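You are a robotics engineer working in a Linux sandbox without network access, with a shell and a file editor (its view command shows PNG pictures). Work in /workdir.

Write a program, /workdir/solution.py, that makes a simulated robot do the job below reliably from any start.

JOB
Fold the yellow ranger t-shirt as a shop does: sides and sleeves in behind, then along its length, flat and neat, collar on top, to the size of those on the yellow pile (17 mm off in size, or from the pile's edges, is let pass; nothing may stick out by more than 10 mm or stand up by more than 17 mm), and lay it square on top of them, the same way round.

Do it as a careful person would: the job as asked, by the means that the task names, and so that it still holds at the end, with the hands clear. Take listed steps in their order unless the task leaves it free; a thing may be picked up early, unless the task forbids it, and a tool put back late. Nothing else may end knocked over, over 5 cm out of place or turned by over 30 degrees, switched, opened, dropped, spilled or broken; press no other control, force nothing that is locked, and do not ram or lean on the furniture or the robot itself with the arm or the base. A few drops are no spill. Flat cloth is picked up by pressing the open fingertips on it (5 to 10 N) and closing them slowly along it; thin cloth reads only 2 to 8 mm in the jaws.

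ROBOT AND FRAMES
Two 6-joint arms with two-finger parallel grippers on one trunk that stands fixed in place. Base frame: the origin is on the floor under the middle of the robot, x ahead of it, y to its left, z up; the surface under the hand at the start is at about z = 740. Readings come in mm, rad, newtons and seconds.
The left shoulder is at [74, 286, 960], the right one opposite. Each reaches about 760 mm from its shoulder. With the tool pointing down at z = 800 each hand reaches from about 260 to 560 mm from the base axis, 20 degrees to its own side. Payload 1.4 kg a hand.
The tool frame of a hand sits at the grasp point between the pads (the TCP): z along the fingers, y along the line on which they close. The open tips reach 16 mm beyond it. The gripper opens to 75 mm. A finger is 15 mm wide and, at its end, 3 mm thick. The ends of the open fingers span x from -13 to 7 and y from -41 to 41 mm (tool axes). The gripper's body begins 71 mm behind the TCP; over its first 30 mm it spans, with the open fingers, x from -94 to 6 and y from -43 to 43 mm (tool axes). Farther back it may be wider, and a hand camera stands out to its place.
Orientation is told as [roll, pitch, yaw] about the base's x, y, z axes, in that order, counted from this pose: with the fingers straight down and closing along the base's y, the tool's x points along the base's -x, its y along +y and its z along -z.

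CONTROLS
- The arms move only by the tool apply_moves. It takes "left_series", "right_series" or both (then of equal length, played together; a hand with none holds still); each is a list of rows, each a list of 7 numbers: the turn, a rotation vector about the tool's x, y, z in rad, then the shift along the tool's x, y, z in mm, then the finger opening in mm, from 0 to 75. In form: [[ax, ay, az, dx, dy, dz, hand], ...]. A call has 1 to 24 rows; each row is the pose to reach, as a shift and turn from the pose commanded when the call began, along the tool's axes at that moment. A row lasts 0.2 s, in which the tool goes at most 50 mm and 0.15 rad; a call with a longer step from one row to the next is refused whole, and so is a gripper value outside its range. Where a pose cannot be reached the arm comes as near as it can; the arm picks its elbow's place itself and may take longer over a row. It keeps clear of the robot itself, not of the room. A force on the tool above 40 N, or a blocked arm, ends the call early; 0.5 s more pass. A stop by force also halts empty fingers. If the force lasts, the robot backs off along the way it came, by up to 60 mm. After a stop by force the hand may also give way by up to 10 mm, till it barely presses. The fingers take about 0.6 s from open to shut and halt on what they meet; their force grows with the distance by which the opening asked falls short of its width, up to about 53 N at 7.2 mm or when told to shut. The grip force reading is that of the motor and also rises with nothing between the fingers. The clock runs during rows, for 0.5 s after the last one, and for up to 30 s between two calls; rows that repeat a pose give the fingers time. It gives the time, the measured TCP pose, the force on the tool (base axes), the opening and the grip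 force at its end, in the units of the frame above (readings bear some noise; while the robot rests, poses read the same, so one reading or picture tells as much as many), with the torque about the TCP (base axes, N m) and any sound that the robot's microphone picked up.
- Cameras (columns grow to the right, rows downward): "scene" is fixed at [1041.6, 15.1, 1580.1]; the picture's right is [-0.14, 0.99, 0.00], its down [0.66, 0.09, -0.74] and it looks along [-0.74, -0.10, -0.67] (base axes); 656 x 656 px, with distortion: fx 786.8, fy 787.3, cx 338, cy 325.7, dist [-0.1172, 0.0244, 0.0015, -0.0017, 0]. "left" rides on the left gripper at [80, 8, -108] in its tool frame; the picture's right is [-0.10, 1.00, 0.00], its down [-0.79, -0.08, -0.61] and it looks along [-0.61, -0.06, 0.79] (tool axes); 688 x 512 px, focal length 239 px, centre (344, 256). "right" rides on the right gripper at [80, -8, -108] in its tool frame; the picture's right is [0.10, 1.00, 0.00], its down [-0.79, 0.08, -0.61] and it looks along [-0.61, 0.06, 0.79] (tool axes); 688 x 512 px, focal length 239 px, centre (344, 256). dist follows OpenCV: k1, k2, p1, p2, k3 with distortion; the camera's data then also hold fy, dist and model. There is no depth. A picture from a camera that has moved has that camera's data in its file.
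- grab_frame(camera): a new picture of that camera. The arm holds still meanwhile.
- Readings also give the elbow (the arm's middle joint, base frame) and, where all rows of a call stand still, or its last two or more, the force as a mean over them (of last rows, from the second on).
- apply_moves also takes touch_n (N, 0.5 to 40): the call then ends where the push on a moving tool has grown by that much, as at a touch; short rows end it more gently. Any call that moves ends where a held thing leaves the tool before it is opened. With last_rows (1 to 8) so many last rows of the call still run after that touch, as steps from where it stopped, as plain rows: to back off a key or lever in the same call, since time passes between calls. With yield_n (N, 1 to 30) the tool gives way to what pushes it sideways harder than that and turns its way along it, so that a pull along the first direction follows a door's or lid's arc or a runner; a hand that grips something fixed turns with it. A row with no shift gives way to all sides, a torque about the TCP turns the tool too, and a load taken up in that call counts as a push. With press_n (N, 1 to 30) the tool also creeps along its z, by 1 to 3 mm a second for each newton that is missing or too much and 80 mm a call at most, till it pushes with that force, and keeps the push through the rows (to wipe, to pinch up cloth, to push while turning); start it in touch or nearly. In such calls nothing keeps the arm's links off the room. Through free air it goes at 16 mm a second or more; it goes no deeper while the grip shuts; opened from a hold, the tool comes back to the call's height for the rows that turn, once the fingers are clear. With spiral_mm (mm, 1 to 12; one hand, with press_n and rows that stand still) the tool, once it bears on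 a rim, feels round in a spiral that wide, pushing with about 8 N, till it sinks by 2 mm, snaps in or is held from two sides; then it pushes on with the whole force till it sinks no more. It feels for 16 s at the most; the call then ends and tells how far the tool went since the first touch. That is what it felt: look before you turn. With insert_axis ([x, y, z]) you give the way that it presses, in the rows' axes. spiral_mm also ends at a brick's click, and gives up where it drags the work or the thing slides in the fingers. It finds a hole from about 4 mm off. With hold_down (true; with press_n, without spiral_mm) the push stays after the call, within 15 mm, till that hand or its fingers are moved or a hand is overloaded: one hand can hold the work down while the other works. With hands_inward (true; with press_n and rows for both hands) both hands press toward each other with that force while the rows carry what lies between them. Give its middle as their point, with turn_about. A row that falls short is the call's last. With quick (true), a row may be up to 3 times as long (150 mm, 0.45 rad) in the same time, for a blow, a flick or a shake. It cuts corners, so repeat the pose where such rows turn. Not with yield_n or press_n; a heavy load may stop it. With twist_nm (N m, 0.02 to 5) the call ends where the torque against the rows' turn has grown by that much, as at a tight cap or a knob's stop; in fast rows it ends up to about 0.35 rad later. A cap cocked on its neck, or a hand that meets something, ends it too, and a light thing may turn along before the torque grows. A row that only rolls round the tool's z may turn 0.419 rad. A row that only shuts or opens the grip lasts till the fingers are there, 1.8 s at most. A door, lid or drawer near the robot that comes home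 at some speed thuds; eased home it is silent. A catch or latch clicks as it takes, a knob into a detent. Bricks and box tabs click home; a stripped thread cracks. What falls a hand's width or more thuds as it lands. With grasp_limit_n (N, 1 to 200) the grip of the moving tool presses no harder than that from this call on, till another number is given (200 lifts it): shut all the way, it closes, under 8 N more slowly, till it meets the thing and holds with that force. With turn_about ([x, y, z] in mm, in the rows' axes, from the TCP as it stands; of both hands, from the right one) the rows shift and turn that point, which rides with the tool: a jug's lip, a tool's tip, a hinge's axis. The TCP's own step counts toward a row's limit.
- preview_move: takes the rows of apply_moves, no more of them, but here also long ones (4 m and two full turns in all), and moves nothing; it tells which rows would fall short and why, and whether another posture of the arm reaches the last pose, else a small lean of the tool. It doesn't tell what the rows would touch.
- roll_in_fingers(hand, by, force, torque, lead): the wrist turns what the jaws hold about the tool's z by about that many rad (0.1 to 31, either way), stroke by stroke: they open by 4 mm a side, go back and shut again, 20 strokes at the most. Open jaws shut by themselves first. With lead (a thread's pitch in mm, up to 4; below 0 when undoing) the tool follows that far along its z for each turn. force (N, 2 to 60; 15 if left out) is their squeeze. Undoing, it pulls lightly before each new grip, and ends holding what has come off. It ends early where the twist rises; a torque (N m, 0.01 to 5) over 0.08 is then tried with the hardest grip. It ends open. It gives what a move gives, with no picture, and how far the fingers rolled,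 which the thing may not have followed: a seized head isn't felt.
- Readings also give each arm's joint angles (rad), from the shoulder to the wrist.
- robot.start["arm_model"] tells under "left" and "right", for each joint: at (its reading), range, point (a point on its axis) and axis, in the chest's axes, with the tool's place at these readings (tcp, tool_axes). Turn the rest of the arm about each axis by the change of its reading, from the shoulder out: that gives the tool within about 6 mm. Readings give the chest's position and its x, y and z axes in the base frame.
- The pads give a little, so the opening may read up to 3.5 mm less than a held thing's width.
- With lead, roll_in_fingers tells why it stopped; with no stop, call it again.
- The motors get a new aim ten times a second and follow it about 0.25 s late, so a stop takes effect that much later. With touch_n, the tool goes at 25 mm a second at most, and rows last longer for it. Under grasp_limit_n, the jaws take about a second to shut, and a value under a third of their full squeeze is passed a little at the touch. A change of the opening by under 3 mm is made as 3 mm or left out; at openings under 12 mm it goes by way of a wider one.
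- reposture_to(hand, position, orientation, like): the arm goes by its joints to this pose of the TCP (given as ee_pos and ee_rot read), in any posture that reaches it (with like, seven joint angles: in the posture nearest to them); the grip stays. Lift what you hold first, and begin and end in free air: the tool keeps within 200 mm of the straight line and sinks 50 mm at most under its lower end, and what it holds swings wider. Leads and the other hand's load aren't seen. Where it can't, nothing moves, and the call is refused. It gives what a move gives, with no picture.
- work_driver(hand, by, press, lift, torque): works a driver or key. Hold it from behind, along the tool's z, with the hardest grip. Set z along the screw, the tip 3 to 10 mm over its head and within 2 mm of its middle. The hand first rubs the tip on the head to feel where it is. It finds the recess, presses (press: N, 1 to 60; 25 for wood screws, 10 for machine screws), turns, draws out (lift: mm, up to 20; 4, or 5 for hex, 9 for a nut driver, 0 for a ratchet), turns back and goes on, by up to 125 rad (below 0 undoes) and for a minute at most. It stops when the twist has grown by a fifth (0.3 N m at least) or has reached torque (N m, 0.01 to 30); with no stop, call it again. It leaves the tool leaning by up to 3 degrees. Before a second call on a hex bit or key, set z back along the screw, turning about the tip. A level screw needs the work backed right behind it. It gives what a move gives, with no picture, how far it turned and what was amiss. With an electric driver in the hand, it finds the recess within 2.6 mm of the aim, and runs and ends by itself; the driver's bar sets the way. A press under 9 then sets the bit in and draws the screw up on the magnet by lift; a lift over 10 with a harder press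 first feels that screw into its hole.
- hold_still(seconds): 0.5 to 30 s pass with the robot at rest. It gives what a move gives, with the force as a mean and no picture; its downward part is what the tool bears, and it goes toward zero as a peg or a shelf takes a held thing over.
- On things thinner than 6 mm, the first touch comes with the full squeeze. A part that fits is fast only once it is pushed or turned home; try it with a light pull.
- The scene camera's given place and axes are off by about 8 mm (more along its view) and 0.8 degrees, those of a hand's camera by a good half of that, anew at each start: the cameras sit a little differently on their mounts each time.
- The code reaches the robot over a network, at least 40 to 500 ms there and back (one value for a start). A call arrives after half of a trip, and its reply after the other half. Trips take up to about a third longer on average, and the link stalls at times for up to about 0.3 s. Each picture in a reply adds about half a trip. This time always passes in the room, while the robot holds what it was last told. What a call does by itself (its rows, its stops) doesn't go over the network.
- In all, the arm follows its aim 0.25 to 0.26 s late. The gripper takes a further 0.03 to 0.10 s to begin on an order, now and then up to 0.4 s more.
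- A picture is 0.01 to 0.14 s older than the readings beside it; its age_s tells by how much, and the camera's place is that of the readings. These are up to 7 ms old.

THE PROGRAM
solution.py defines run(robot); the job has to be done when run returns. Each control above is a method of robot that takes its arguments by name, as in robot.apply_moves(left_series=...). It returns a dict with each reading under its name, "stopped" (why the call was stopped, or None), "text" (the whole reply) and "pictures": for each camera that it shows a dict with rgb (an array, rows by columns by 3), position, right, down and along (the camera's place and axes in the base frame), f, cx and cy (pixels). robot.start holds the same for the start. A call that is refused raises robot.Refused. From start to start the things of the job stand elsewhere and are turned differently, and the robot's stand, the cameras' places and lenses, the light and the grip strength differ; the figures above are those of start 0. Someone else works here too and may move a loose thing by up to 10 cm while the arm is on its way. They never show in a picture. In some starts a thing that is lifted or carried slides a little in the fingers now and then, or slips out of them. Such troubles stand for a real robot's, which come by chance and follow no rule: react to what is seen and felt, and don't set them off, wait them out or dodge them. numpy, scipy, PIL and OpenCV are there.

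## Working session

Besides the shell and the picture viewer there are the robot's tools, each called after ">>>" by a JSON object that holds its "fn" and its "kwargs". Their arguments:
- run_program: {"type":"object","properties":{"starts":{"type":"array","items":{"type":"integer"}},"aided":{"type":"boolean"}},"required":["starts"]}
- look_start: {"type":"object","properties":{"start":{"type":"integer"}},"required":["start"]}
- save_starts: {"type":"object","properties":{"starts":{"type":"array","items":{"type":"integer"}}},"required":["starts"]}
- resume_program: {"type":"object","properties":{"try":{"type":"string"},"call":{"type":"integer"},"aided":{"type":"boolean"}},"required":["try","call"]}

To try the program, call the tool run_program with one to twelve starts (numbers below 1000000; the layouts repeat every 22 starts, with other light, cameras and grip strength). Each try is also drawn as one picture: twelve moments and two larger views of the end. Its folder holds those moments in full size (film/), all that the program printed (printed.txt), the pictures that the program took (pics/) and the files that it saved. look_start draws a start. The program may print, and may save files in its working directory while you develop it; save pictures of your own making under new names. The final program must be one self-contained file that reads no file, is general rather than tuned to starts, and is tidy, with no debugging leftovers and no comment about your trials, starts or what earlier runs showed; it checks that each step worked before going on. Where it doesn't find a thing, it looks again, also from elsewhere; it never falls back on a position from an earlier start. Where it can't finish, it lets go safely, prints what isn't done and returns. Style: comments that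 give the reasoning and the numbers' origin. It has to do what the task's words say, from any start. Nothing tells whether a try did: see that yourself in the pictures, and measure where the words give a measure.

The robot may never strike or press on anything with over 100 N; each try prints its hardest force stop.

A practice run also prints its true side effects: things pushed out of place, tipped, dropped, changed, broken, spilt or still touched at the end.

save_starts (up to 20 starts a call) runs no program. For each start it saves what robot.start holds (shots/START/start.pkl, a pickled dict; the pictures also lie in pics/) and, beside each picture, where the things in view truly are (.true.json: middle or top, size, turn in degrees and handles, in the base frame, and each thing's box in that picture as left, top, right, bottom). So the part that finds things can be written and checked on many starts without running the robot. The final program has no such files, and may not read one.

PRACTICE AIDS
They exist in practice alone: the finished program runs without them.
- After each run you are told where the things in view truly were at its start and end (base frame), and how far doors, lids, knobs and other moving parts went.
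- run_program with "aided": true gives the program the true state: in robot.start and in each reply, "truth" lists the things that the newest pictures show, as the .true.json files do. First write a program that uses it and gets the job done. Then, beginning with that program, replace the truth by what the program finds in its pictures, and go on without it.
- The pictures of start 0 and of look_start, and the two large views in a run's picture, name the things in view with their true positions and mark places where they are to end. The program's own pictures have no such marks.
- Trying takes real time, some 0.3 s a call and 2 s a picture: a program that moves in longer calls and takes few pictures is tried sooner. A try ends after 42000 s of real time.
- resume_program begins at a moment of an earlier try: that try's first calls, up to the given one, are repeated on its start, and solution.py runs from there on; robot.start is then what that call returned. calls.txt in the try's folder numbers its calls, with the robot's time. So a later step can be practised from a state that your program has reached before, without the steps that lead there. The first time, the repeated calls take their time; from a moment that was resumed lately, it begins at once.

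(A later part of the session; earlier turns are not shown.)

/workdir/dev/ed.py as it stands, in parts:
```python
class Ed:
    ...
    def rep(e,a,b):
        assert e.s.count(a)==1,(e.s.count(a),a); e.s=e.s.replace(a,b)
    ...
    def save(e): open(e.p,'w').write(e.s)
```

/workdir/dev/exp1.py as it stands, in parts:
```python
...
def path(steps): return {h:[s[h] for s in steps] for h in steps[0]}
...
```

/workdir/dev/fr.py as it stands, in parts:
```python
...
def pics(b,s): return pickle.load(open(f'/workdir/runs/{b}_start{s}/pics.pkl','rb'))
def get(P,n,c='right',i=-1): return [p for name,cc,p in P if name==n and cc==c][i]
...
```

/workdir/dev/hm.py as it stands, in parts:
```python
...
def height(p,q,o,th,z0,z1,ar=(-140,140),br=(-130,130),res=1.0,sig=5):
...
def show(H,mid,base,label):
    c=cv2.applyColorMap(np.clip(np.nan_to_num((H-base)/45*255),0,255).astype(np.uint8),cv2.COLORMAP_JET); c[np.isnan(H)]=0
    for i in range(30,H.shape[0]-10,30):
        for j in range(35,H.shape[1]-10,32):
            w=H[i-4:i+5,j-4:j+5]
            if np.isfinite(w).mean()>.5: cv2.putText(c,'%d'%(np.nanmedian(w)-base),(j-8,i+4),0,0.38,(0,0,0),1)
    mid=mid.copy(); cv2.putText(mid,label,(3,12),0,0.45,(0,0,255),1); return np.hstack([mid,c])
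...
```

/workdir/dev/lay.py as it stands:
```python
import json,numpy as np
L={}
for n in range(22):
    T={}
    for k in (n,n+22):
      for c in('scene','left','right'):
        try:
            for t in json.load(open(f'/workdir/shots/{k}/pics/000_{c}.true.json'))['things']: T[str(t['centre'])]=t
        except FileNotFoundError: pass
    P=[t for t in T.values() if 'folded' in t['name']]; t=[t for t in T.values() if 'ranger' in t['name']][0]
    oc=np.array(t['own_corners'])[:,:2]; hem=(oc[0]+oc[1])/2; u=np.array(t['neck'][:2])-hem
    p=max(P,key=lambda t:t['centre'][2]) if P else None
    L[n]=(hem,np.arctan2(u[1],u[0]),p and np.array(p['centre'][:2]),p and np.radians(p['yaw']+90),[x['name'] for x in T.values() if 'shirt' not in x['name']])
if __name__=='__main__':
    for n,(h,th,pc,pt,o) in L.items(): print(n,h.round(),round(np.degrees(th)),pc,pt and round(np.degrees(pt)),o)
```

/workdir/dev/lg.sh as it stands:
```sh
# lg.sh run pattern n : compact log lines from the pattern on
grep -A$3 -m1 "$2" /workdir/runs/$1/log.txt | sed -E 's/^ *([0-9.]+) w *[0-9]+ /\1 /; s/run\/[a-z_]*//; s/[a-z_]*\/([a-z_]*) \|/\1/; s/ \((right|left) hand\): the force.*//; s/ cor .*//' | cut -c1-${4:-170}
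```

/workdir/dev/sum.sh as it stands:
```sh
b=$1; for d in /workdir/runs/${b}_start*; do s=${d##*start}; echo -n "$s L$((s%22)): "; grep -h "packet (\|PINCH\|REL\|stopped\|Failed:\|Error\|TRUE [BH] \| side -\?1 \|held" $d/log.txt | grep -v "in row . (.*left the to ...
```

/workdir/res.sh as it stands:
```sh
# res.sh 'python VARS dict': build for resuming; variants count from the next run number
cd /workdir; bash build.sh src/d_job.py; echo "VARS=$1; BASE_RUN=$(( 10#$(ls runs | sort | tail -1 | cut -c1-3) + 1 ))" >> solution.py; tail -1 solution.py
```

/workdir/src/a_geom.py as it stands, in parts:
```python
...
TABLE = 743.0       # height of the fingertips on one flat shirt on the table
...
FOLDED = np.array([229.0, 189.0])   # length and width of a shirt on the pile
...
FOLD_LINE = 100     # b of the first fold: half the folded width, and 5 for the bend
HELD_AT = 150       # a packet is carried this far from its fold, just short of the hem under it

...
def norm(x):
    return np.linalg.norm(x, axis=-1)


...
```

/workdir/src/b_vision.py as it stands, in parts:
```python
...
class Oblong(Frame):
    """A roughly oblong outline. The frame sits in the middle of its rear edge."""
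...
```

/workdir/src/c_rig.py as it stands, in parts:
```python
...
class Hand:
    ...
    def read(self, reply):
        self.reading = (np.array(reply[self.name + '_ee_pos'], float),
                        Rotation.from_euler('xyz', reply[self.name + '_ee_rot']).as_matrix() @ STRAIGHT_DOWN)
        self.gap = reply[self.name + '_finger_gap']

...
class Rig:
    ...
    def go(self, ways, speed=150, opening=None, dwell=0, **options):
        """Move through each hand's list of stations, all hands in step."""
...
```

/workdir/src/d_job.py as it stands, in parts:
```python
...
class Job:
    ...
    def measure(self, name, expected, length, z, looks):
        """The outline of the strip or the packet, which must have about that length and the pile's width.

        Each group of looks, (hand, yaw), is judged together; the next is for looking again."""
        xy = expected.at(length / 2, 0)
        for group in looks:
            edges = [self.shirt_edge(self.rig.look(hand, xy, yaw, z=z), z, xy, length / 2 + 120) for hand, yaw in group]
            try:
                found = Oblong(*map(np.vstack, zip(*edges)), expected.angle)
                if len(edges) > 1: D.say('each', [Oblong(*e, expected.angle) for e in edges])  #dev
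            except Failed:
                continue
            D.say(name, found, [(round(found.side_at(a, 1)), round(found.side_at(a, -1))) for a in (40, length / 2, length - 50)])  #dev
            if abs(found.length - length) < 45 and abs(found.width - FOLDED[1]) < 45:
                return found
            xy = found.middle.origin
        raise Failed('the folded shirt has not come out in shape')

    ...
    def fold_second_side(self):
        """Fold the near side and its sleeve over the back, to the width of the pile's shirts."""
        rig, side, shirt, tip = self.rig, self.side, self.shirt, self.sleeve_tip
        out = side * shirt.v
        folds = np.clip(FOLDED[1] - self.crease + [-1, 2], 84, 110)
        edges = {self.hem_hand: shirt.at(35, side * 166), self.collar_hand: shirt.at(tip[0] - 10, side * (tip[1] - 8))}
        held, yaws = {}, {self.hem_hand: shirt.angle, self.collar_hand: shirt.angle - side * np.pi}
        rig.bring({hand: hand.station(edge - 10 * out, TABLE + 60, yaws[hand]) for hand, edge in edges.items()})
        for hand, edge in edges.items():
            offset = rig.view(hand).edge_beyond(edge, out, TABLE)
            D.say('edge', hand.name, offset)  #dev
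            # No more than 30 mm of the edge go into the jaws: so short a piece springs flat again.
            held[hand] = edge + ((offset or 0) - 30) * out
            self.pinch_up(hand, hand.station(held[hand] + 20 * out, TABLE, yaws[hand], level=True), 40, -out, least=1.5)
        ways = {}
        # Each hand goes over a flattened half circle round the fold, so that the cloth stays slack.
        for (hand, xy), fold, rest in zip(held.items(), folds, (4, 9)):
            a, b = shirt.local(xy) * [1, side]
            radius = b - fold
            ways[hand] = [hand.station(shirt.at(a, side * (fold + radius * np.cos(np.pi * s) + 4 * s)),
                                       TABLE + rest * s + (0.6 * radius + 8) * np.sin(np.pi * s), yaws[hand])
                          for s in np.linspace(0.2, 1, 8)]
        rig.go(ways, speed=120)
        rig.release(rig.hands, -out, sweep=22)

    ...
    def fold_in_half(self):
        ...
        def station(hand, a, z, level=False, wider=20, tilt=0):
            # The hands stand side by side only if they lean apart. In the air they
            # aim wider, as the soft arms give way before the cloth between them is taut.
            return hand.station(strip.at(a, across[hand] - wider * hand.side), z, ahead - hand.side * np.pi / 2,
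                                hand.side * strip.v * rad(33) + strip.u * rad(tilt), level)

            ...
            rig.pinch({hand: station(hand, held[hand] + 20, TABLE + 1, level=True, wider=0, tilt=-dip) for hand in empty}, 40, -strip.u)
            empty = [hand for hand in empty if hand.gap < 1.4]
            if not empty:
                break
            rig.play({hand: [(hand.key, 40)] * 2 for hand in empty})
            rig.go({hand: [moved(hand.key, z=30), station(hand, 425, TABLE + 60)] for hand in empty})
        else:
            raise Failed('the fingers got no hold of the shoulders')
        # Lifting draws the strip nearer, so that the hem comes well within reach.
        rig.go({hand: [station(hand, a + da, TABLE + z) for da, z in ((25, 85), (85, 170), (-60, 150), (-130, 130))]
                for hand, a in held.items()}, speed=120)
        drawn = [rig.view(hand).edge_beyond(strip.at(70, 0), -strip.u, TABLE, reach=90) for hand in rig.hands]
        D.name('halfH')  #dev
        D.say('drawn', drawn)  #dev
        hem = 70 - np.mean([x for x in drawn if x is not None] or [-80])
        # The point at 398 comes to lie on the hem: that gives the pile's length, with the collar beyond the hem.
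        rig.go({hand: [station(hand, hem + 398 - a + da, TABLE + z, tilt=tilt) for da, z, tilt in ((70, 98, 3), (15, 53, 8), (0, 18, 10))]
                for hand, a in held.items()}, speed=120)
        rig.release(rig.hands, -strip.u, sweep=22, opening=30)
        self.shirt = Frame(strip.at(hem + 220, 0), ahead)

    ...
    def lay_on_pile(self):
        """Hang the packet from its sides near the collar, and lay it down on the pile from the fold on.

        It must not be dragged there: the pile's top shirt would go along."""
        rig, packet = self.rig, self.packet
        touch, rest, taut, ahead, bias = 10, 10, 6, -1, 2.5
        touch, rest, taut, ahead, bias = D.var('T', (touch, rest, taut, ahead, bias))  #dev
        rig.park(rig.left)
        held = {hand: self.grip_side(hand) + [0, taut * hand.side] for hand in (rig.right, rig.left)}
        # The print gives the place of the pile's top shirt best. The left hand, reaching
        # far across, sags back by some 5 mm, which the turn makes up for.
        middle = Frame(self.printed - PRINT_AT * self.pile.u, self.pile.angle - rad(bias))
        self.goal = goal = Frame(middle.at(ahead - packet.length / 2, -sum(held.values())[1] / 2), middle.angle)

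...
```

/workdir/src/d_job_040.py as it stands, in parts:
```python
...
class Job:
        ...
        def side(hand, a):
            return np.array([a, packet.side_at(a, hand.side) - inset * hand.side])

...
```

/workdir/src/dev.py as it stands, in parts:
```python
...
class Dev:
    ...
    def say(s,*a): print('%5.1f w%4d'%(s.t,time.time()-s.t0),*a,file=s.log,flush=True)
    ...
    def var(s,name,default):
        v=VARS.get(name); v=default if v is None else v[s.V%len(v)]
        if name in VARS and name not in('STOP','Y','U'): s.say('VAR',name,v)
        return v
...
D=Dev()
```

```bash
cd /workdir; cat > dev/hm2.py <<'E'
import sys,glob,re; sys.path.insert(0,'/workdir/dev')
from hm import *
ims=[]; R=[]; nm=sys.argv[1]
for a in sys.argv[2:]: R+=[a.split(':')] if ':' in a else [(a,d.split('start')[1]) for d in sorted(glob.glob(f'/workdir/runs/{a}_start*'))]
for b,s in R:
    P=pics(b,s); T=open(f'/workdir/runs/{b}_start{s}/log.txt').read()
    if 'TRUE '+nm not in T: continue
    top,x,y,t=map(float,re.findall(r"TRUE "+nm+r" top (\S+) .*pile \('\[(-?\d+),(-?\d+),\d+\]', (\S+)\)",T)[-1])
    H,mid,sc,off=height(get(P,nm),get(P,nm+'2'),(x,y),np.radians(t),790,860,(-130,130),(-115,115)); p=np.nanpercentile(H-802,[10,50,90,99]); print(s,round(sc,2),off,p,'true top',top-802,'-> median',top-802-p[3]+p[1])
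    ims.append(show(H-p[3]+top-802,mid,802,s))
save(ims,3)
E
python3 dev/hm2.py pat 044
```

```text
5610 0.94 -2.0 [16.5 25.5 31.5 43.5] true top 30.0 -> median 12.0
5615 0.88 -1.0 [15.  22.5 33.  36. ] true top 32.0 -> median 18.5
5622 0.9 1.0 [13.5 19.5 27.  31.5] true top 30.0 -> median 18.0
5625 0.85 1.0 [13.5 21.  24.  36. ] true top 26.0 -> median 11.0
5641 0.86 -1.0 [10.5 19.5 27.  33. ] true top 33.0 -> median 19.5
5651 0.87 -1.0 [15.  25.5 33.  37.5] true top 31.0 -> median 19.0
5652 0.93 0.0 [21.  28.5 36.  39. ] true top 31.0 -> median 20.5
5653 0.91 0.0 [12.  21.  28.5 31.5] true top 31.0 -> median 20.5
5657 0.91 0.0 [12.  18.  25.5 30. ] true top 30.0 -> median 18.0
5661 0.87 1.0 [16.5 24.  30.  57. ] true top 29.0 -> median -4.0
5668 0.88 0.0 [13.5 21.  27.  28.5] true top 29.0 -> median 21.5
```

View /workdir/dev/m.png

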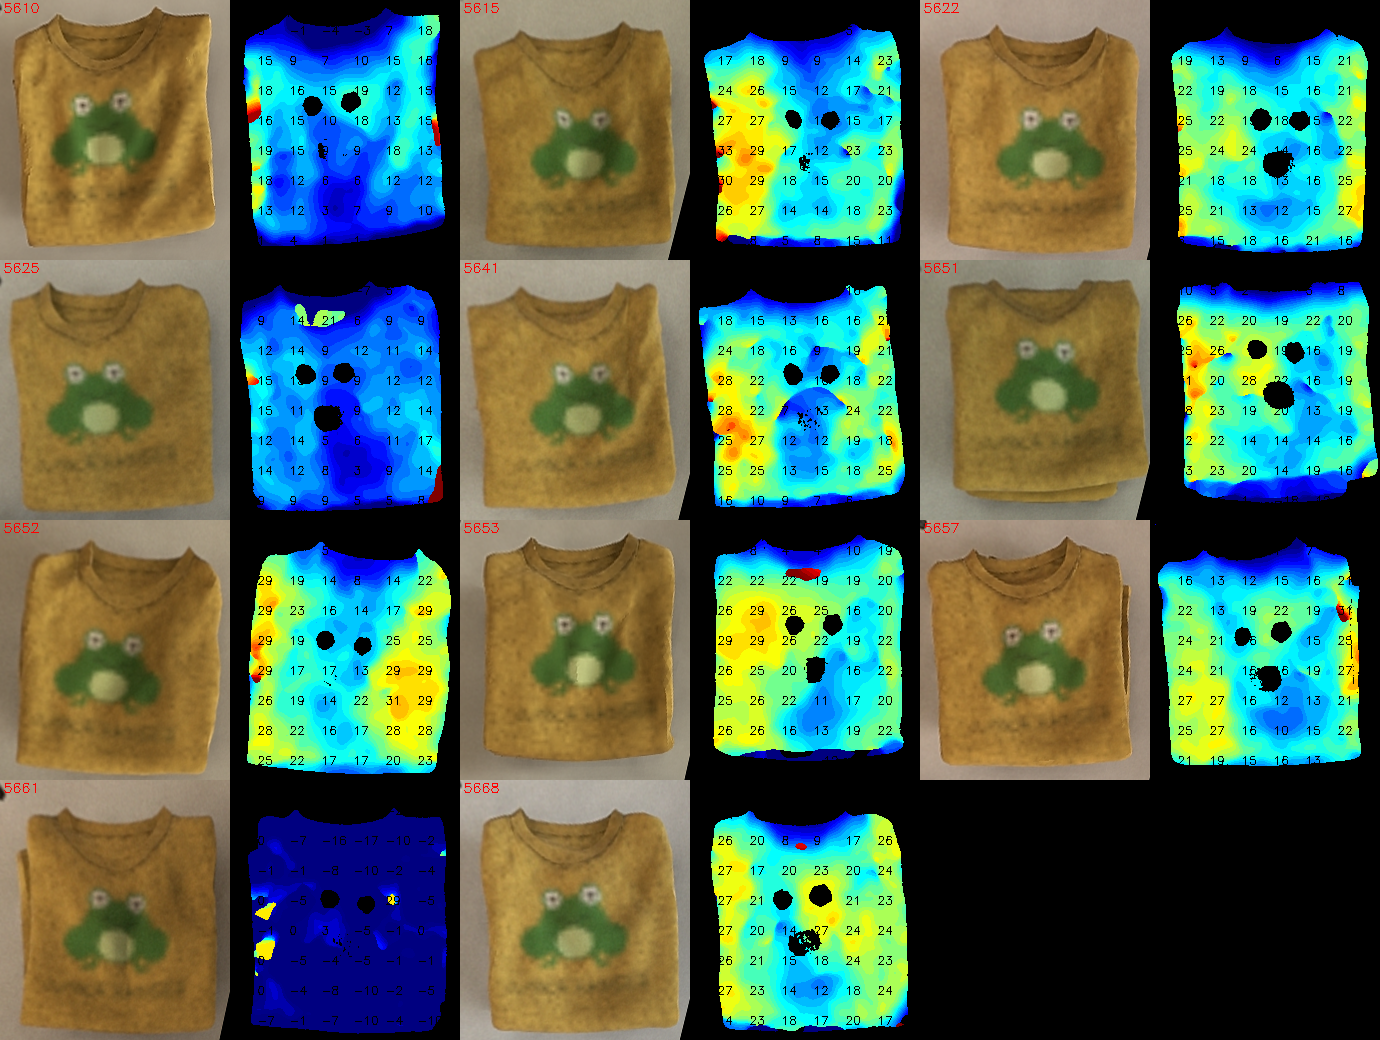

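```bash
cd /workdir; grep -h "PATH\|REFUSED\|POSTURE" runs/044_*/log.txt | sed -E 's/^ *[0-9.]+ w *[0-9]+ //' | cut -c1-100 | head -30; grep -h "out of reach" runs/044_*/log.txt | awk '{print $3}' | sort | uniq -c; grep -h "out of reach" runs/044_*/log.txt | grep -v placed | sed -E 's/^ *[0-9.]+ w *[0-9]+ //; s/out of reach, approached as far as the arm can//' | cut -c1-220 | head; bash dev/lg.sh 044_start5622 "STATE fold_in_half" 28 150
```

```text
PATH slack r -0.13 4 [ 192. -289. 1036.] [ 75.  27. -13.]
PATH slack r -0.13 4 [ 192. -289. 1036.] [ 75.  27. -13.]
PATH slack l -0.05 4 [ 171.  217. 1108.] [-80.  33. -25.]
PATH slack l -0.05 4 [ 171.  217. 1108.] [-80.  33. -25.]
PATH slack l -0.05 4 [ 171.  217. 1108.] [-80.  33. -25.]
      3 fold_in_half/release
      2 pat_flat/placed
fold_in_half/release | l 532,141,747 e -13,1,-14 F 7,-2,-2 g 30.0 | r 559,-31,774 e 11,12,13 F -17,-9,3 g 29.6 stopped in row 2 (right hand): the arm was blocked; the commanded pose ["right hand : row 2 (row 2: the arm c
fold_in_half/release | l 532,141,766 e 1,-5,5 F -13,1,1 g 30.5 | r 529,-43,774 e 6,3,13 F -1,0,2 g 29.5  ["right hand : row 2 (row 2: the arm can't take that pose from thi"]
fold_in_half/release | l 527,175,767 e 4,-3,6 F -13,0,1 g 30.2 | r 536,-7,775 e 6,8,14 F -8,-2,2 g 30.2  ["right hand : row 2 (row 2: the arm can't take that pose from thi"]
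114.5 STATE fold_in_half
116.2 jump l 301,431,1003 e 1,1,-7 F 3,1,0 g 13.0  
117.7 jump r 346,0,1026 e 0,0,-8 F -4,-7,-6 g 13.0  
119.2 measure r 347,1,1027 e 1,0,-6 F 4,5,2 g 75.0  
119.2 strip (677,2 -186.3) 430 x 183 [(90, -92), (93, -91), (90, -91)]
119.2 TRUE R top 766.0 c [446,29,747] own [[670,49,759],[667,-20,748],[335,102,748],[340,-3,762]] neck [247,44,742] hd -5.3 sides [417,181,416,165]
121.5 jump r 246,-45,802 e 1,1,-1 F 3,4,0 g 75.0  
123.0 jump l 270,143,805 e 5,0,2 F 2,0,1 g 13.0  
123.0 edge left -9.257630872059922
123.0 edge right -1.7420642806874749
124.9 pinch l 286,119,759 e 2,-1,3 F 0,2,3 g 39.8 | r 263,-25,761 e 3,2,5 F -1,-3,4 g 40.0  
125.8 pinch l 285,119,749 e 2,-2,3 F 0,1,4 g 39.8 | r 260,-28,749 e 2,1,5 F 1,0,3 g 40.0  
127.2 pinch l 286,121,745 e 4,-1,-1 F 0,1,9 g 39.8 | r 261,-28,744 e 3,1,0 F -1,-2,9 g 40.0  
129.6 pinch l 307,114,745 e 5,-6,-1 F -4,0,9 g 3.8 | r 283,-22,745 e 5,8,0 F -5,-2,8 g 3.5  
131.2 pinch l 301,111,765 e -2,6,-16 F 0,2,-2 g 2.2 | r 279,-26,761 e -3,-10,-19 F 1,-1,-2 g 3.5  
131.2 PINCH left op 40 gap 2.2
131.2 PINCH right op 40 gap 3.5
135.3 fold_in_half l 435,120,877 e 0,-3,4 F -8,0,-1 g 2.2 | r 410,-57,877 e 2,6,4 F -7,-2,-1 g 3.5  
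135.3 TRUE halfH top 891.0 c [413,30,783] own [[523,59,758],[519,-11,748],[424,77,832],[440,2,825]] neck [405,27,876] hd -6.7 sides [191,183,192,186]
135.3 drawn [-76.79505374132863, -79.94914720414106]
138.2 fold_in_half l 535,106,776 e 8,-7,15 F 2,0,1 g 2.2 | r 517,-69,768 e 4,6,7 F -12,-2,1 g 3.5  
139.4 release l 537,110,761 e -3,-2,0 F -2,0,1 g 30.2 | r 529,-74,767 e 1,2,6 F -12,-3,1 g 30.1  
141.1 release l 552,112,832 e 0,1,-9 F -10,1,-1 g 30.2 | r 540,-81,833 e 2,-4,-8 F 9,2,0 g 30.1  
141.1 STATE bring_pile_near
142.7 jump r 305,-430,1009 e 5,0,-1 F 6,-1,4 g 30.1  
144.1 jump l 347,81,1042 e 2,-3,-5 F -3,4,-4 g 30.2  
145.5 measure l 346,83,1043 e 0,-1,-4 F -1,1,-2 g 74.9  
147.4 jump l 306,430,1008 e 6,0,-2 F 3,1,2 g 74.9  
149.0 jump r 345,-44,1045 e -1,-2,1 F -6,-6,-7 g 30.1  
```

```bash
cd /workdir; bash dev/lg.sh 044_start5625 "STATE put_pile_back" 30 170; grep -h "push_pile |" runs/04[1-4]_*/log.txt | awk '{split($8,e,","); m=sqrt(e[1]^2+e[2]^2); if(m>12 || /stopped/) print}' | cut -c1-170;  grep -c PUSH runs/04[1-4]_*/log.txt | awk -F: '{s+=$2} END{print s}'
```

```text
224.9 STATE put_pile_back
224.9 PUSH (339,-339 7.2) (384,-624 19.7) a -5 way [90.  0.] to 0.375 lean [0. 0.]
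226.4 jump r 325,-221,851 e 6,0,4 F 3,2,2 g 74.8  
228.0 push_pile r 323,-221,759 e 4,-1,2 F -1,-1,2 g 74.8  
229.2 push_pile r 323,-243,746 e 1,0,-1 F 0,3,2 g 74.8  
231.4 push_pile r 325,-352,745 e 1,5,-3 F 1,2,1 g 74.8  
233.2 push_pile r 314,-324,851 e -4,0,-6 F 0,-2,-4 g 74.8  
234.6 jump r 326,-396,1052 e 1,2,-3 F -6,1,-6 g 74.8  
234.6 pile search (352,-452 -168.0) 0.8281043767929077 [ 340.42240373 -435.22987165]
234.6 pile (241,-475 12.2) 225 x 201 [106.  18.]
234.6 PILE pushed (366,-435 9.0) (7, -1, 0) (-7, -9, 1)
234.6 PUSH (351,-451 12.2) (384,-624 19.7) a -4 way [-90.  40.] to 1.0 lean [  8. -39.]
236.4 jump r 322,-334,846 e 1,1,-1 F 5,2,1 g 74.8  
238.0 push_pile r 324,-332,759 e 2,2,2 F 0,0,3 g 74.8  
239.2 push_pile r 329,-353,748 e 2,3,1 F 0,3,2 g 74.8  
241.5 push_pile r 342,-456,751 e 1,38,5 F 0,0,1 g 74.8 stopped in row 9
243.3 push_pile r 334,-502,849 e -3,3,-8 F 1,-1,-5 g 74.8  
245.0 jump r 370,-547,1049 e 0,0,1 F -4,2,-3 g 74.8  
245.0 pile search (384,-588 -156.0) 0.8447492122650146 [ 367.62174941 -578.77068558]
245.0 pile (277,-637 24.9) 226 x 205 [106.  15.]
245.0 PILE pushed (393,-567 21.0) (5, -6, 1) (-6, -13, 1)
245.0 PUSH (380,-590 24.9) (384,-624 19.7) a 35 way [-90.  40.] to 1.0 lean [ 17. -36.]
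247.1 jump r 362,-466,844 e 1,0,-3 F 4,-2,0 g 74.8  
248.7 push_pile r 364,-466,760 e 3,-1,3 F 0,0,3 g 74.8  
249.8 push_pile r 366,-483,745 e -4,4,-2 F -3,4,1 g 74.8  
251.1 push_pile r 385,-520,749 e 0,5,1 F -5,4,2 g 74.8  
252.6 push_pile r 371,-491,849 e -3,1,-8 F -1,-2,-3 g 74.8  
254.3 jump r 370,-547,1048 e 0,0,0 F -7,4,-6 g 74.8  
254.3 pile search (400,-628 -156.0) 0.8391535878181458 [ 383.39671362 -616.0657277 ]
254.3 pile (290,-668 22.0) 226 x 211 [106.  13.]
254.3 PILE pushed (408,-603 19.0) (5, -6, 0) (-6, -15, 1)
216.5 w4168 put_pile_back/push_pile | r 385,-121,759 e 1,16,12 F 1,6,8 g 74.9  
218.7 w4353 put_pile_back/push_pile | r 410,-230,757 e 10,21,15 F 2,6,11 g 74.9  
271.8 w4930 put_pile_back/push_pile | r 446,-269,749 e 5,11,5 F 0,2,4 g 74.8  
161.8 w2780 bring_pile_near/push_pile | r 520,-316,741 e 5,-11,0 F 10,-3,0 g 74.9  
257.4 w4587 put_pile_back/push_pile | r 490,-101,757 e 6,14,10 F 4,6,3 g 75.0  
262.0 w4940 put_pile_back/push_pile | r 534,-393,756 e 14,10,13 F -4,3,3 g 75.0  
232.3 w5217 put_pile_back/push_pile | r 548,-402,757 e 10,11,10 F -13,4,4 g 74.9  
218.4 w4651 put_pile_back/push_pile | r 405,-503,750 e 10,9,3 F -4,5,3 g 74.9  
241.5 w4973 put_pile_back/push_pile | r 342,-456,751 e 1,38,5 F 0,0,1 g 74.8 stopped in row 9 (right hand): the force on the tool passed its limit  
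148.5 w2401 bring_pile_near/push_pile | r 509,-362,741 e 6,-15,-1 F 4,-3,0 g 74.9  
201.7 w3673 bring_pile_near/push_pile | r 543,-334,739 e 4,-12,-4 F 6,-2,-1 g 75.0  
144.2 w2416 bring_pile_near/push_pile | r 467,-664,746 e -2,-5,-3 F -1,2,1 g 75.0 stopped in row 3 (right hand): the arm was blocked (hand on something  
222.2 w4467 put_pile_back/push_pile | r 503,-456,753 e 9,9,6 F 1,2,2 g 74.8  
57
```

```bash
cd /workdir; cp src/d_job.py src/d_job_044.py; cat dev/ed.py; python3 - <<'E'
import sys; sys.path.insert(0,'dev')
from ed import Ed
e=Ed('d_job.py')
e.rep("""        # Lifting draws the strip nearer, so that the hem comes well within reach.
        rig.go({hand: [station(hand, a + da, TABLE + z) for da, z in ((25, 85), (85, 170), (-60, 150), (-130, 130))]
                for hand, a in held.items()}, speed=120)
""","""        # Lifting draws the strip nearer, so that the hem comes well within reach. Then the
        # hands go over low: a sleeve that can hang free may swing out to the side.
        low = 75
        low = D.var('LOW', low)  #dev
        way = ((25, 85), (85, 170), (45, low + 45), (0, low + 10), (-60, low), (-130, low + 3))
        rig.go({hand: [station(hand, a + da, TABLE + z) for da, z in way] for hand, a in held.items()}, speed=120)
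""")
e.rep("""        # The point at 398 comes to lie on the hem: that gives the pile's length, with the collar beyond the hem.
        rig.go({hand: [station(hand, hem + 398 - a + da, TABLE + z, tilt=tilt) for da, z, tilt in ((70, 98, 3), (15, 53, 8), (0, 18, 10))]
                for hand, a in held.items()}, speed=120)
""","""        # The point at 390 comes to lie on the hem: that gives the pile's length, with the collar beyond the hem.
        way = ((70, low, 3), (15, min(53, low - 15), 8), (0, 18, 10))
        rig.go({hand: [station(hand, hem + 390 - a + da, TABLE + z, tilt=tilt) for da, z, tilt in way]
                for hand, a in held.items()}, speed=120)
""")
e.rep("folds = np.clip(FOLDED[1] - self.crease + [-1, 2], 84, 110)","folds = np.clip(FOLDED[1] - self.crease - [5, 2], 80, 110)")
e.rep("10, 10, 6, -1, 2.5","10, 10, 6, -1, 4.5")
e.rep("""                found = Oblong(*map(np.vstack, zip(*edges)), expected.angle)
                if len(edges) > 1: D.say('each', [Oblong(*e, expected.angle) for e in edges])  #dev
            except Failed:
                continue
""","""                found = Oblong(*map(np.vstack, zip(*edges)), expected.angle)
                each = [Oblong(*edge, expected.angle).middle.origin for edge in edges]
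                if len(edges) > 1: D.say('each', [Oblong(*e, expected.angle) for e in edges])  #dev
            except Failed:
                continue
""")
e.rep("""            if abs(found.length - length) < 45 and abs(found.width - FOLDED[1]) < 45:
                return found
""","""            # The cloth's thickness alone sets two views about 10 mm apart.
            agreed = norm(each[0] - each[-1]) < 20 or group is looks[-1]
            if agreed and abs(found.length - length) < 45 and abs(found.width - FOLDED[1]) < 45:
                return found
""")
e.save()
E
sed -i 's/^HELD_AT = 150 /HELD_AT = 147 /' src/a_geom.py; bash res.sh "{'LOW':[60,76,92]}"; timeout 900 python3 dev/fake.py 0 3 14 2>&1 | tail -8
```

```text
class Ed:
    def __init__(e,p): e.p='/workdir/src/'+p; e.s=open(e.p).read()
    def rep(e,a,b):
        assert e.s.count(a)==1,(e.s.count(a),a); e.s=e.s.replace(a,b)
    def cut(e,a,b,new=''):
        i=e.s.index(a); j=e.s.index(b,i) if b else len(e.s); e.s=e.s[:i]+new+e.s[j:]
    def save(e): open(e.p,'w').write(e.s)
VARS={'LOW':[60,76,92]}; BASE_RUN=45
The shirt lies folded on the pile.
-- 0 t 224 []
The shirt lies folded on the pile.
-- 3 t 219 ['40. l -0.05 4 [ 171.  220. 1108.] [-80.  35. -26.]']
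The shirt lies folded on the pile.
-- 14 t 199 []
```

>>> {"fn": "run_program", "kwargs": {"starts": [5678,5682,5687,5679,5702,5708,5714,5707,5728,5733,5737,5738], "aided": true}}

```text
start 5678: the program ran to its end; ended at 300 s after 170 calls; force stops 0; side effects: none; picture: runs/045_start5678/film.png
truly, at the start (base frame, mm): yellow ranger t-shirt middle [412.0, -39.0, 742.0], its own corners (two of the hem, then the upper outer ends) [[198.0, 150.0, 742.0], [165.0, -182.0, 742.0], [501.0, -301.0, 743.0], [551.0, 201.0, 743.0]], the middle of its top edge [614.0, -59.0, 742.0], 100% lying open; folded yellow t-shirt middle [347.0, -488.0, 792.0], turned -115.0 degrees; folded yellow t-shirt middle [354.0, -491.0, 771.0], turned -114.0 degrees; folded yellow t-shirt middle [351.0, -482.0, 750.0], turned -117.0 degrees
truly, at the end (base frame, mm): yellow ranger t-shirt middle [334.0, -492.0, 813.0], its own corners (two of the hem, then the upper outer ends) [[435.0, -497.0, 809.0], [385.0, -572.0, 812.0], [364.0, -483.0, 807.0], [361.0, -539.0, 816.0]], the middle of its top edge [433.0, -553.0, 804.0], 30% lying open; folded yellow t-shirt middle [343.0, -490.0, 792.0], turned -117.0 degrees; folded yellow t-shirt middle [350.0, -491.0, 771.0], turned -116.0 degrees; folded yellow t-shirt middle [345.0, -486.0, 750.0], turned -117.0 degrees
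The shirt lies folded on the pile.

start 5682: the program ran to its end; ended at 267 s after 163 calls; force stops 0; side effects: none; picture: runs/045_start5682/film.png
truly, at the start (base frame, mm): yellow ranger t-shirt middle [406.0, 2.0, 742.0], its own corners (two of the hem, then the upper outer ends) [[170.0, 161.0, 742.0], [180.0, -172.0, 742.0], [529.0, -247.0, 743.0], [513.0, 258.0, 743.0]], the middle of its top edge [609.0, 8.0, 742.0], 100% lying open; folded yellow t-shirt middle [380.0, -442.0, 792.0], turned -113.0 degrees; folded yellow t-shirt middle [387.0, -446.0, 771.0], turned -112.0 degrees; folded yellow t-shirt middle [383.0, -437.0, 750.0], turned -114.0 degrees
truly, at the end (base frame, mm): yellow ranger t-shirt middle [368.0, -436.0, 814.0], its own corners (two of the hem, then the upper outer ends) [[469.0, -439.0, 812.0], [432.0, -513.0, 809.0], [422.0, -410.0, 818.0], [378.0, -441.0, 814.0]], the middle of its top edge [469.0, -482.0, 806.0], 29% lying open; folded yellow t-shirt middle [383.0, -447.0, 792.0], turned -114.0 degrees; folded yellow t-shirt middle [390.0, -449.0, 771.0], turned -113.0 degrees; folded yellow t-shirt middle [384.0, -443.0, 750.0], turned -115.0 degrees
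The shirt lies folded on the pile.

start 5687: the program ran to its end; ended at 229 s after 162 calls; force stops 0; side effects: none; picture: runs/045_start5687/film.png
truly, at the start (base frame, mm): yellow ranger t-shirt middle [512.0, 94.0, 742.0], its own corners (two of the hem, then the upper outer ends) [[244.0, 191.0, 742.0], [334.0, -129.0, 742.0], [691.0, -118.0, 743.0], [554.0, 367.0, 743.0]], the middle of its top edge [707.0, 148.0, 742.0], 100% lying open; folded yellow t-shirt middle [376.0, -346.0, 792.0], turned -101.0 degrees; folded yellow t-shirt middle [385.0, -357.0, 771.0], turned -100.0 degrees; folded yellow t-shirt middle [380.0, -349.0, 750.0], turned -102.0 degrees
truly, at the end (base frame, mm): yellow ranger t-shirt middle [356.0, -354.0, 813.0], its own corners (two of the hem, then the upper outer ends) [[456.0, -333.0, 809.0], [426.0, -406.0, 811.0], [394.0, -344.0, 807.0], [377.0, -413.0, 819.0]], the middle of its top edge [469.0, -366.0, 804.0], 29% lying open; folded yellow t-shirt middle [375.0, -350.0, 792.0], turned -101.0 degrees; folded yellow t-shirt middle [384.0, -360.0, 771.0], turned -100.0 degrees; folded yellow t-shirt middle [378.0, -356.0, 750.0], turned -103.0 degrees
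The shirt lies folded on the pile.

start 5679: the program ran to its end; ended at 239 s after 164 calls; force stops 0; side effects: none; picture: runs/045_start5679/film.png
truly, at the start (base frame, mm): yellow ranger t-shirt middle [441.0, 60.0, 742.0], its own corners (two of the hem, then the upper outer ends) [[234.0, 256.0, 742.0], [189.0, -74.0, 742.0], [520.0, -205.0, 741.0], [587.0, 294.0, 743.0]], the middle of its top edge [642.0, 33.0, 742.0], 100% lying open; folded yellow t-shirt middle [442.0, -307.0, 793.0], turned -72.0 degrees; folded yellow t-shirt middle [453.0, -305.0, 772.0], turned -71.0 degrees; folded yellow t-shirt middle [446.0, -300.0, 751.0], turned -74.0 degrees
truly, at the end (base frame, mm): yellow ranger t-shirt middle [430.0, -310.0, 814.0], its own corners (two of the hem, then the upper outer ends) [[505.0, -271.0, 812.0], [522.0, -315.0, 810.0], [459.0, -251.0, 817.0], [446.0, -316.0, 814.0]], the middle of its top edge [535.0, -277.0, 804.0], 28% lying open; folded yellow t-shirt middle [441.0, -309.0, 792.0], turned -73.0 degrees; folded yellow t-shirt middle [452.0, -305.0, 771.0], turned -72.0 degrees; folded yellow t-shirt middle [446.0, -304.0, 750.0], turned -75.0 degrees
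The shirt lies folded on the pile.

start 5702: the program ran to its end; ended at 211 s after 162 calls; force stops 0; side effects: none; picture: runs/045_start5702/film.png
truly, at the start (base frame, mm): yellow ranger t-shirt middle [421.0, -91.0, 742.0], its own corners (two of the hem, then the upper outer ends) [[186.0, 70.0, 742.0], [193.0, -263.0, 742.0], [541.0, -341.0, 743.0], [530.0, 164.0, 743.0]], the middle of its top edge [624.0, -87.0, 742.0], 100% lying open; folded yellow t-shirt middle [298.0, -412.0, 792.0], turned -92.0 degrees; folded yellow t-shirt middle [308.0, -415.0, 771.0], turned -91.0 degrees; folded yellow t-shirt middle [302.0, -411.0, 750.0], turned -94.0 degrees
truly, at the end (base frame, mm): yellow ranger t-shirt middle [286.0, -417.0, 813.0], its own corners (two of the hem, then the upper outer ends) [[385.0, -382.0, 806.0], [354.0, -459.0, 812.0], [313.0, -398.0, 807.0], [312.0, -471.0, 821.0]], the middle of its top edge [396.0, -429.0, 804.0], 29% lying open; folded yellow t-shirt middle [299.0, -415.0, 792.0], turned -94.0 degrees; folded yellow t-shirt middle [310.0, -419.0, 771.0], turned -94.0 degrees; folded yellow t-shirt middle [303.0, -418.0, 750.0], turned -95.0 degrees
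The shirt lies folded on the pile.

start 5708: the program ran to its end; ended at 260 s after 163 calls; force stops 0; side effects: none; picture: runs/045_start5708/film.png
truly, at the start (base frame, mm): yellow ranger t-shirt middle [539.0, -111.0, 742.0], its own corners (two of the hem, then the upper outer ends) [[341.0, 94.0, 742.0], [282.0, -234.0, 742.0], [607.0, -380.0, 743.0], [697.0, 117.0, 743.0]], the middle of its top edge [739.0, -147.0, 742.0], 100% lying open; folded yellow t-shirt middle [392.0, -473.0, 792.0], turned -105.0 degrees; folded yellow t-shirt middle [400.0, -482.0, 771.0], turned -104.0 degrees; folded yellow t-shirt middle [395.0, -473.0, 750.0], turned -107.0 degrees
truly, at the end (base frame, mm): yellow ranger t-shirt middle [384.0, -472.0, 814.0], its own corners (two of the hem, then the upper outer ends) [[467.0, -469.0, 811.0], [449.0, -528.0, 809.0], [447.0, -449.0, 817.0], [406.0, -497.0, 807.0]], the middle of its top edge [490.0, -505.0, 804.0], 29% lying open; folded yellow t-shirt middle [393.0, -476.0, 792.0], turned -108.0 degrees; folded yellow t-shirt middle [401.0, -481.0, 771.0], turned -107.0 degrees; folded yellow t-shirt middle [395.0, -478.0, 750.0], turned -107.0 degrees
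The shirt lies folded on the pile.

start 5714: the program ran to its end; ended at 280 s after 196 calls; force stops 0; side effects: none; picture: runs/045_start5714/film.png
truly, at the start (base frame, mm): yellow ranger t-shirt middle [479.0, 128.0, 742.0], its own corners (two of the hem, then the upper outer ends) [[221.0, 250.0, 742.0], [282.0, -78.0, 742.0], [637.0, -99.0, 743.0], [546.0, 397.0, 743.0]], the middle of its top edge [679.0, 165.0, 742.0], 100% lying open; folded yellow t-shirt middle [401.0, -419.0, 792.0], turned -96.0 degrees; folded yellow t-shirt middle [410.0, -426.0, 771.0], turned -95.0 degrees; folded yellow t-shirt middle [405.0, -422.0, 750.0], turned -98.0 degrees
truly, at the end (base frame, mm): yellow ranger t-shirt middle [385.0, -418.0, 813.0], its own corners (two of the hem, then the upper outer ends) [[473.0, -416.0, 806.0], [444.0, -501.0, 816.0], [409.0, -407.0, 810.0], [429.0, -470.0, 815.0]], the middle of its top edge [503.0, -417.0, 804.0], 30% lying open; folded yellow t-shirt middle [397.0, -421.0, 792.0], turned -98.0 degrees; folded yellow t-shirt middle [407.0, -428.0, 771.0], turned -97.0 degrees; folded yellow t-shirt middle [401.0, -427.0, 750.0], turned -98.0 degrees
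The shirt lies folded on the pile.

start 5707: the program ran to its end; ended at 221 s after 162 calls; force stops 0; side effects: none; picture: runs/045_start5707/film.png
truly, at the start (base frame, mm): yellow ranger t-shirt middle [489.0, -21.0, 742.0], its own corners (two of the hem, then the upper outer ends) [[314.0, 205.0, 742.0], [220.0, -115.0, 742.0], [527.0, -295.0, 743.0], [671.0, 188.0, 743.0]], the middle of its top edge [683.0, -79.0, 742.0], 100% lying open; folded yellow t-shirt middle [500.0, -496.0, 792.0], turned -112.0 degrees
truly, at the end (base frame, mm): yellow ranger t-shirt middle [481.0, -477.0, 813.0], its own corners (two of the hem, then the upper outer ends) [[572.0, -481.0, 813.0], [540.0, -540.0, 809.0], [545.0, -458.0, 817.0], [491.0, -493.0, 807.0]], the middle of its top edge [589.0, -529.0, 804.0], 30% lying open; folded yellow t-shirt middle [496.0, -485.0, 792.0], turned -114.0 degrees; folded yellow t-shirt middle [504.0, -487.0, 771.0], turned -114.0 degrees; folded yellow t-shirt middle [499.0, -483.0, 750.0], turned -113.0 degrees
The shirt lies folded on the pile.

start 5728: the program ran to its end; ended at 236 s after 162 calls; force stops 0; side effects: none; picture: runs/045_start5728/film.png
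truly, at the start (base frame, mm): yellow ranger t-shirt middle [492.0, 52.0, 742.0], its own corners (two of the hem, then the upper outer ends) [[241.0, 187.0, 742.0], [284.0, -144.0, 742.0], [639.0, -184.0, 743.0], [573.0, 317.0, 743.0]], the middle of its top edge [693.0, 78.0, 742.0], 100% lying open; folded yellow t-shirt middle [352.0, -470.0, 792.0], turned -85.0 degrees; folded yellow t-shirt middle [364.0, -466.0, 771.0], turned -84.0 degrees; folded yellow t-shirt middle [358.0, -464.0, 750.0], turned -86.0 degrees
truly, at the end (base frame, mm): yellow ranger t-shirt middle [341.0, -478.0, 813.0], its own corners (two of the hem, then the upper outer ends) [[421.0, -431.0, 806.0], [410.0, -505.0, 812.0], [361.0, -444.0, 808.0], [384.0, -533.0, 817.0]], the middle of its top edge [456.0, -459.0, 804.0], 29% lying open
The shirt lies folded on the pile.

start 5733: the program ran to its end; ended at 219 s after 167 calls; force stops 0; side effects: none; picture: runs/045_start5733/film.png
truly, at the start (base frame, mm): yellow ranger t-shirt middle [496.0, 13.0, 742.0], its own corners (two of the hem, then the upper outer ends) [[237.0, 132.0, 742.0], [301.0, -195.0, 742.0], [657.0, -213.0, 743.0], [560.0, 283.0, 743.0]], the middle of its top edge [695.0, 52.0, 742.0], 100% lying open; folded yellow t-shirt middle [450.0, -385.0, 792.0], turned -91.0 degrees; folded yellow t-shirt middle [461.0, -387.0, 771.0], turned -90.0 degrees; folded yellow t-shirt middle [454.0, -383.0, 750.0], turned -93.0 degrees
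truly, at the end (base frame, mm): yellow ranger t-shirt middle [451.0, 46.0, 751.0], its own corners (two of the hem, then the upper outer ends) [[526.0, 107.0, 747.0], [533.0, 24.0, 751.0], [458.0, 42.0, 746.0], [511.0, 10.0, 756.0]], the middle of its top edge [569.0, 48.0, 742.0], 31% lying open; folded yellow t-shirt middle [447.0, -383.0, 792.0], turned -93.0 degrees; folded yellow t-shirt middle [458.0, -387.0, 771.0], turned -92.0 degrees; folded yellow t-shirt middle [451.0, -387.0, 750.0], turned -93.0 degrees
Not done: laying the shirt on the pile, leaving it flat and square. Reason: the fingers got no hold of the folded shirt.

start 5737: the program ran to its end; ended at 223 s after 163 calls; force stops 0; side effects: none; picture: runs/045_start5737/film.png
truly, at the start (base frame, mm): yellow ranger t-shirt middle [453.0, 7.0, 742.0], its own corners (two of the hem, then the upper outer ends) [[234.0, 190.0, 742.0], [210.0, -142.0, 742.0], [549.0, -253.0, 743.0], [586.0, 251.0, 743.0]], the middle of its top edge [655.0, -7.0, 742.0], 100% lying open; folded yellow t-shirt middle [420.0, -480.0, 792.0], turned -77.0 degrees; folded yellow t-shirt middle [431.0, -476.0, 771.0], turned -76.0 degrees; folded yellow t-shirt middle [424.0, -470.0, 750.0], turned -78.0 degrees
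truly, at the end (base frame, mm): yellow ranger t-shirt middle [407.0, -475.0, 813.0], its own corners (two of the hem, then the upper outer ends) [[475.0, -427.0, 811.0], [500.0, -499.0, 807.0], [441.0, -417.0, 816.0], [444.0, -487.0, 807.0]], the middle of its top edge [522.0, -456.0, 804.0], 29% lying open; folded yellow t-shirt middle [435.0, -470.0, 771.0], turned -78.0 degrees; folded yellow t-shirt middle [429.0, -469.0, 750.0], turned -79.0 degrees
The shirt lies folded on the pile.

start 5738: the program ran to its end; ended at 239 s after 170 calls; force stops 0; side effects: none; picture: runs/045_start5738/film.png
truly, at the start (base frame, mm): yellow ranger t-shirt middle [442.0, 7.0, 742.0], its own corners (two of the hem, then the upper outer ends) [[173.0, 102.0, 742.0], [266.0, -218.0, 742.0], [622.0, -204.0, 743.0], [482.0, 281.0, 743.0]], the middle of its top edge [637.0, 63.0, 742.0], 100% lying open; folded yellow t-shirt middle [343.0, -402.0, 792.0], turned -79.0 degrees; folded yellow t-shirt middle [354.0, -396.0, 771.0], turned -78.0 degrees; folded yellow t-shirt middle [348.0, -392.0, 750.0], turned -80.0 degrees
truly, at the end (base frame, mm): yellow ranger t-shirt middle [334.0, -404.0, 814.0], its own corners (two of the hem, then the upper outer ends) [[414.0, -353.0, 807.0], [410.0, -429.0, 811.0], [373.0, -372.0, 807.0], [377.0, -439.0, 822.0]], the middle of its top edge [403.0, -395.0, 831.0], 27% lying open; folded yellow t-shirt middle [349.0, -401.0, 792.0], turned -78.0 degrees; folded yellow t-shirt middle [360.0, -394.0, 771.0], turned -78.0 degrees; folded yellow t-shirt middle [354.0, -395.0, 750.0], turned -79.0 degrees
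The shirt lies folded on the pile.
```

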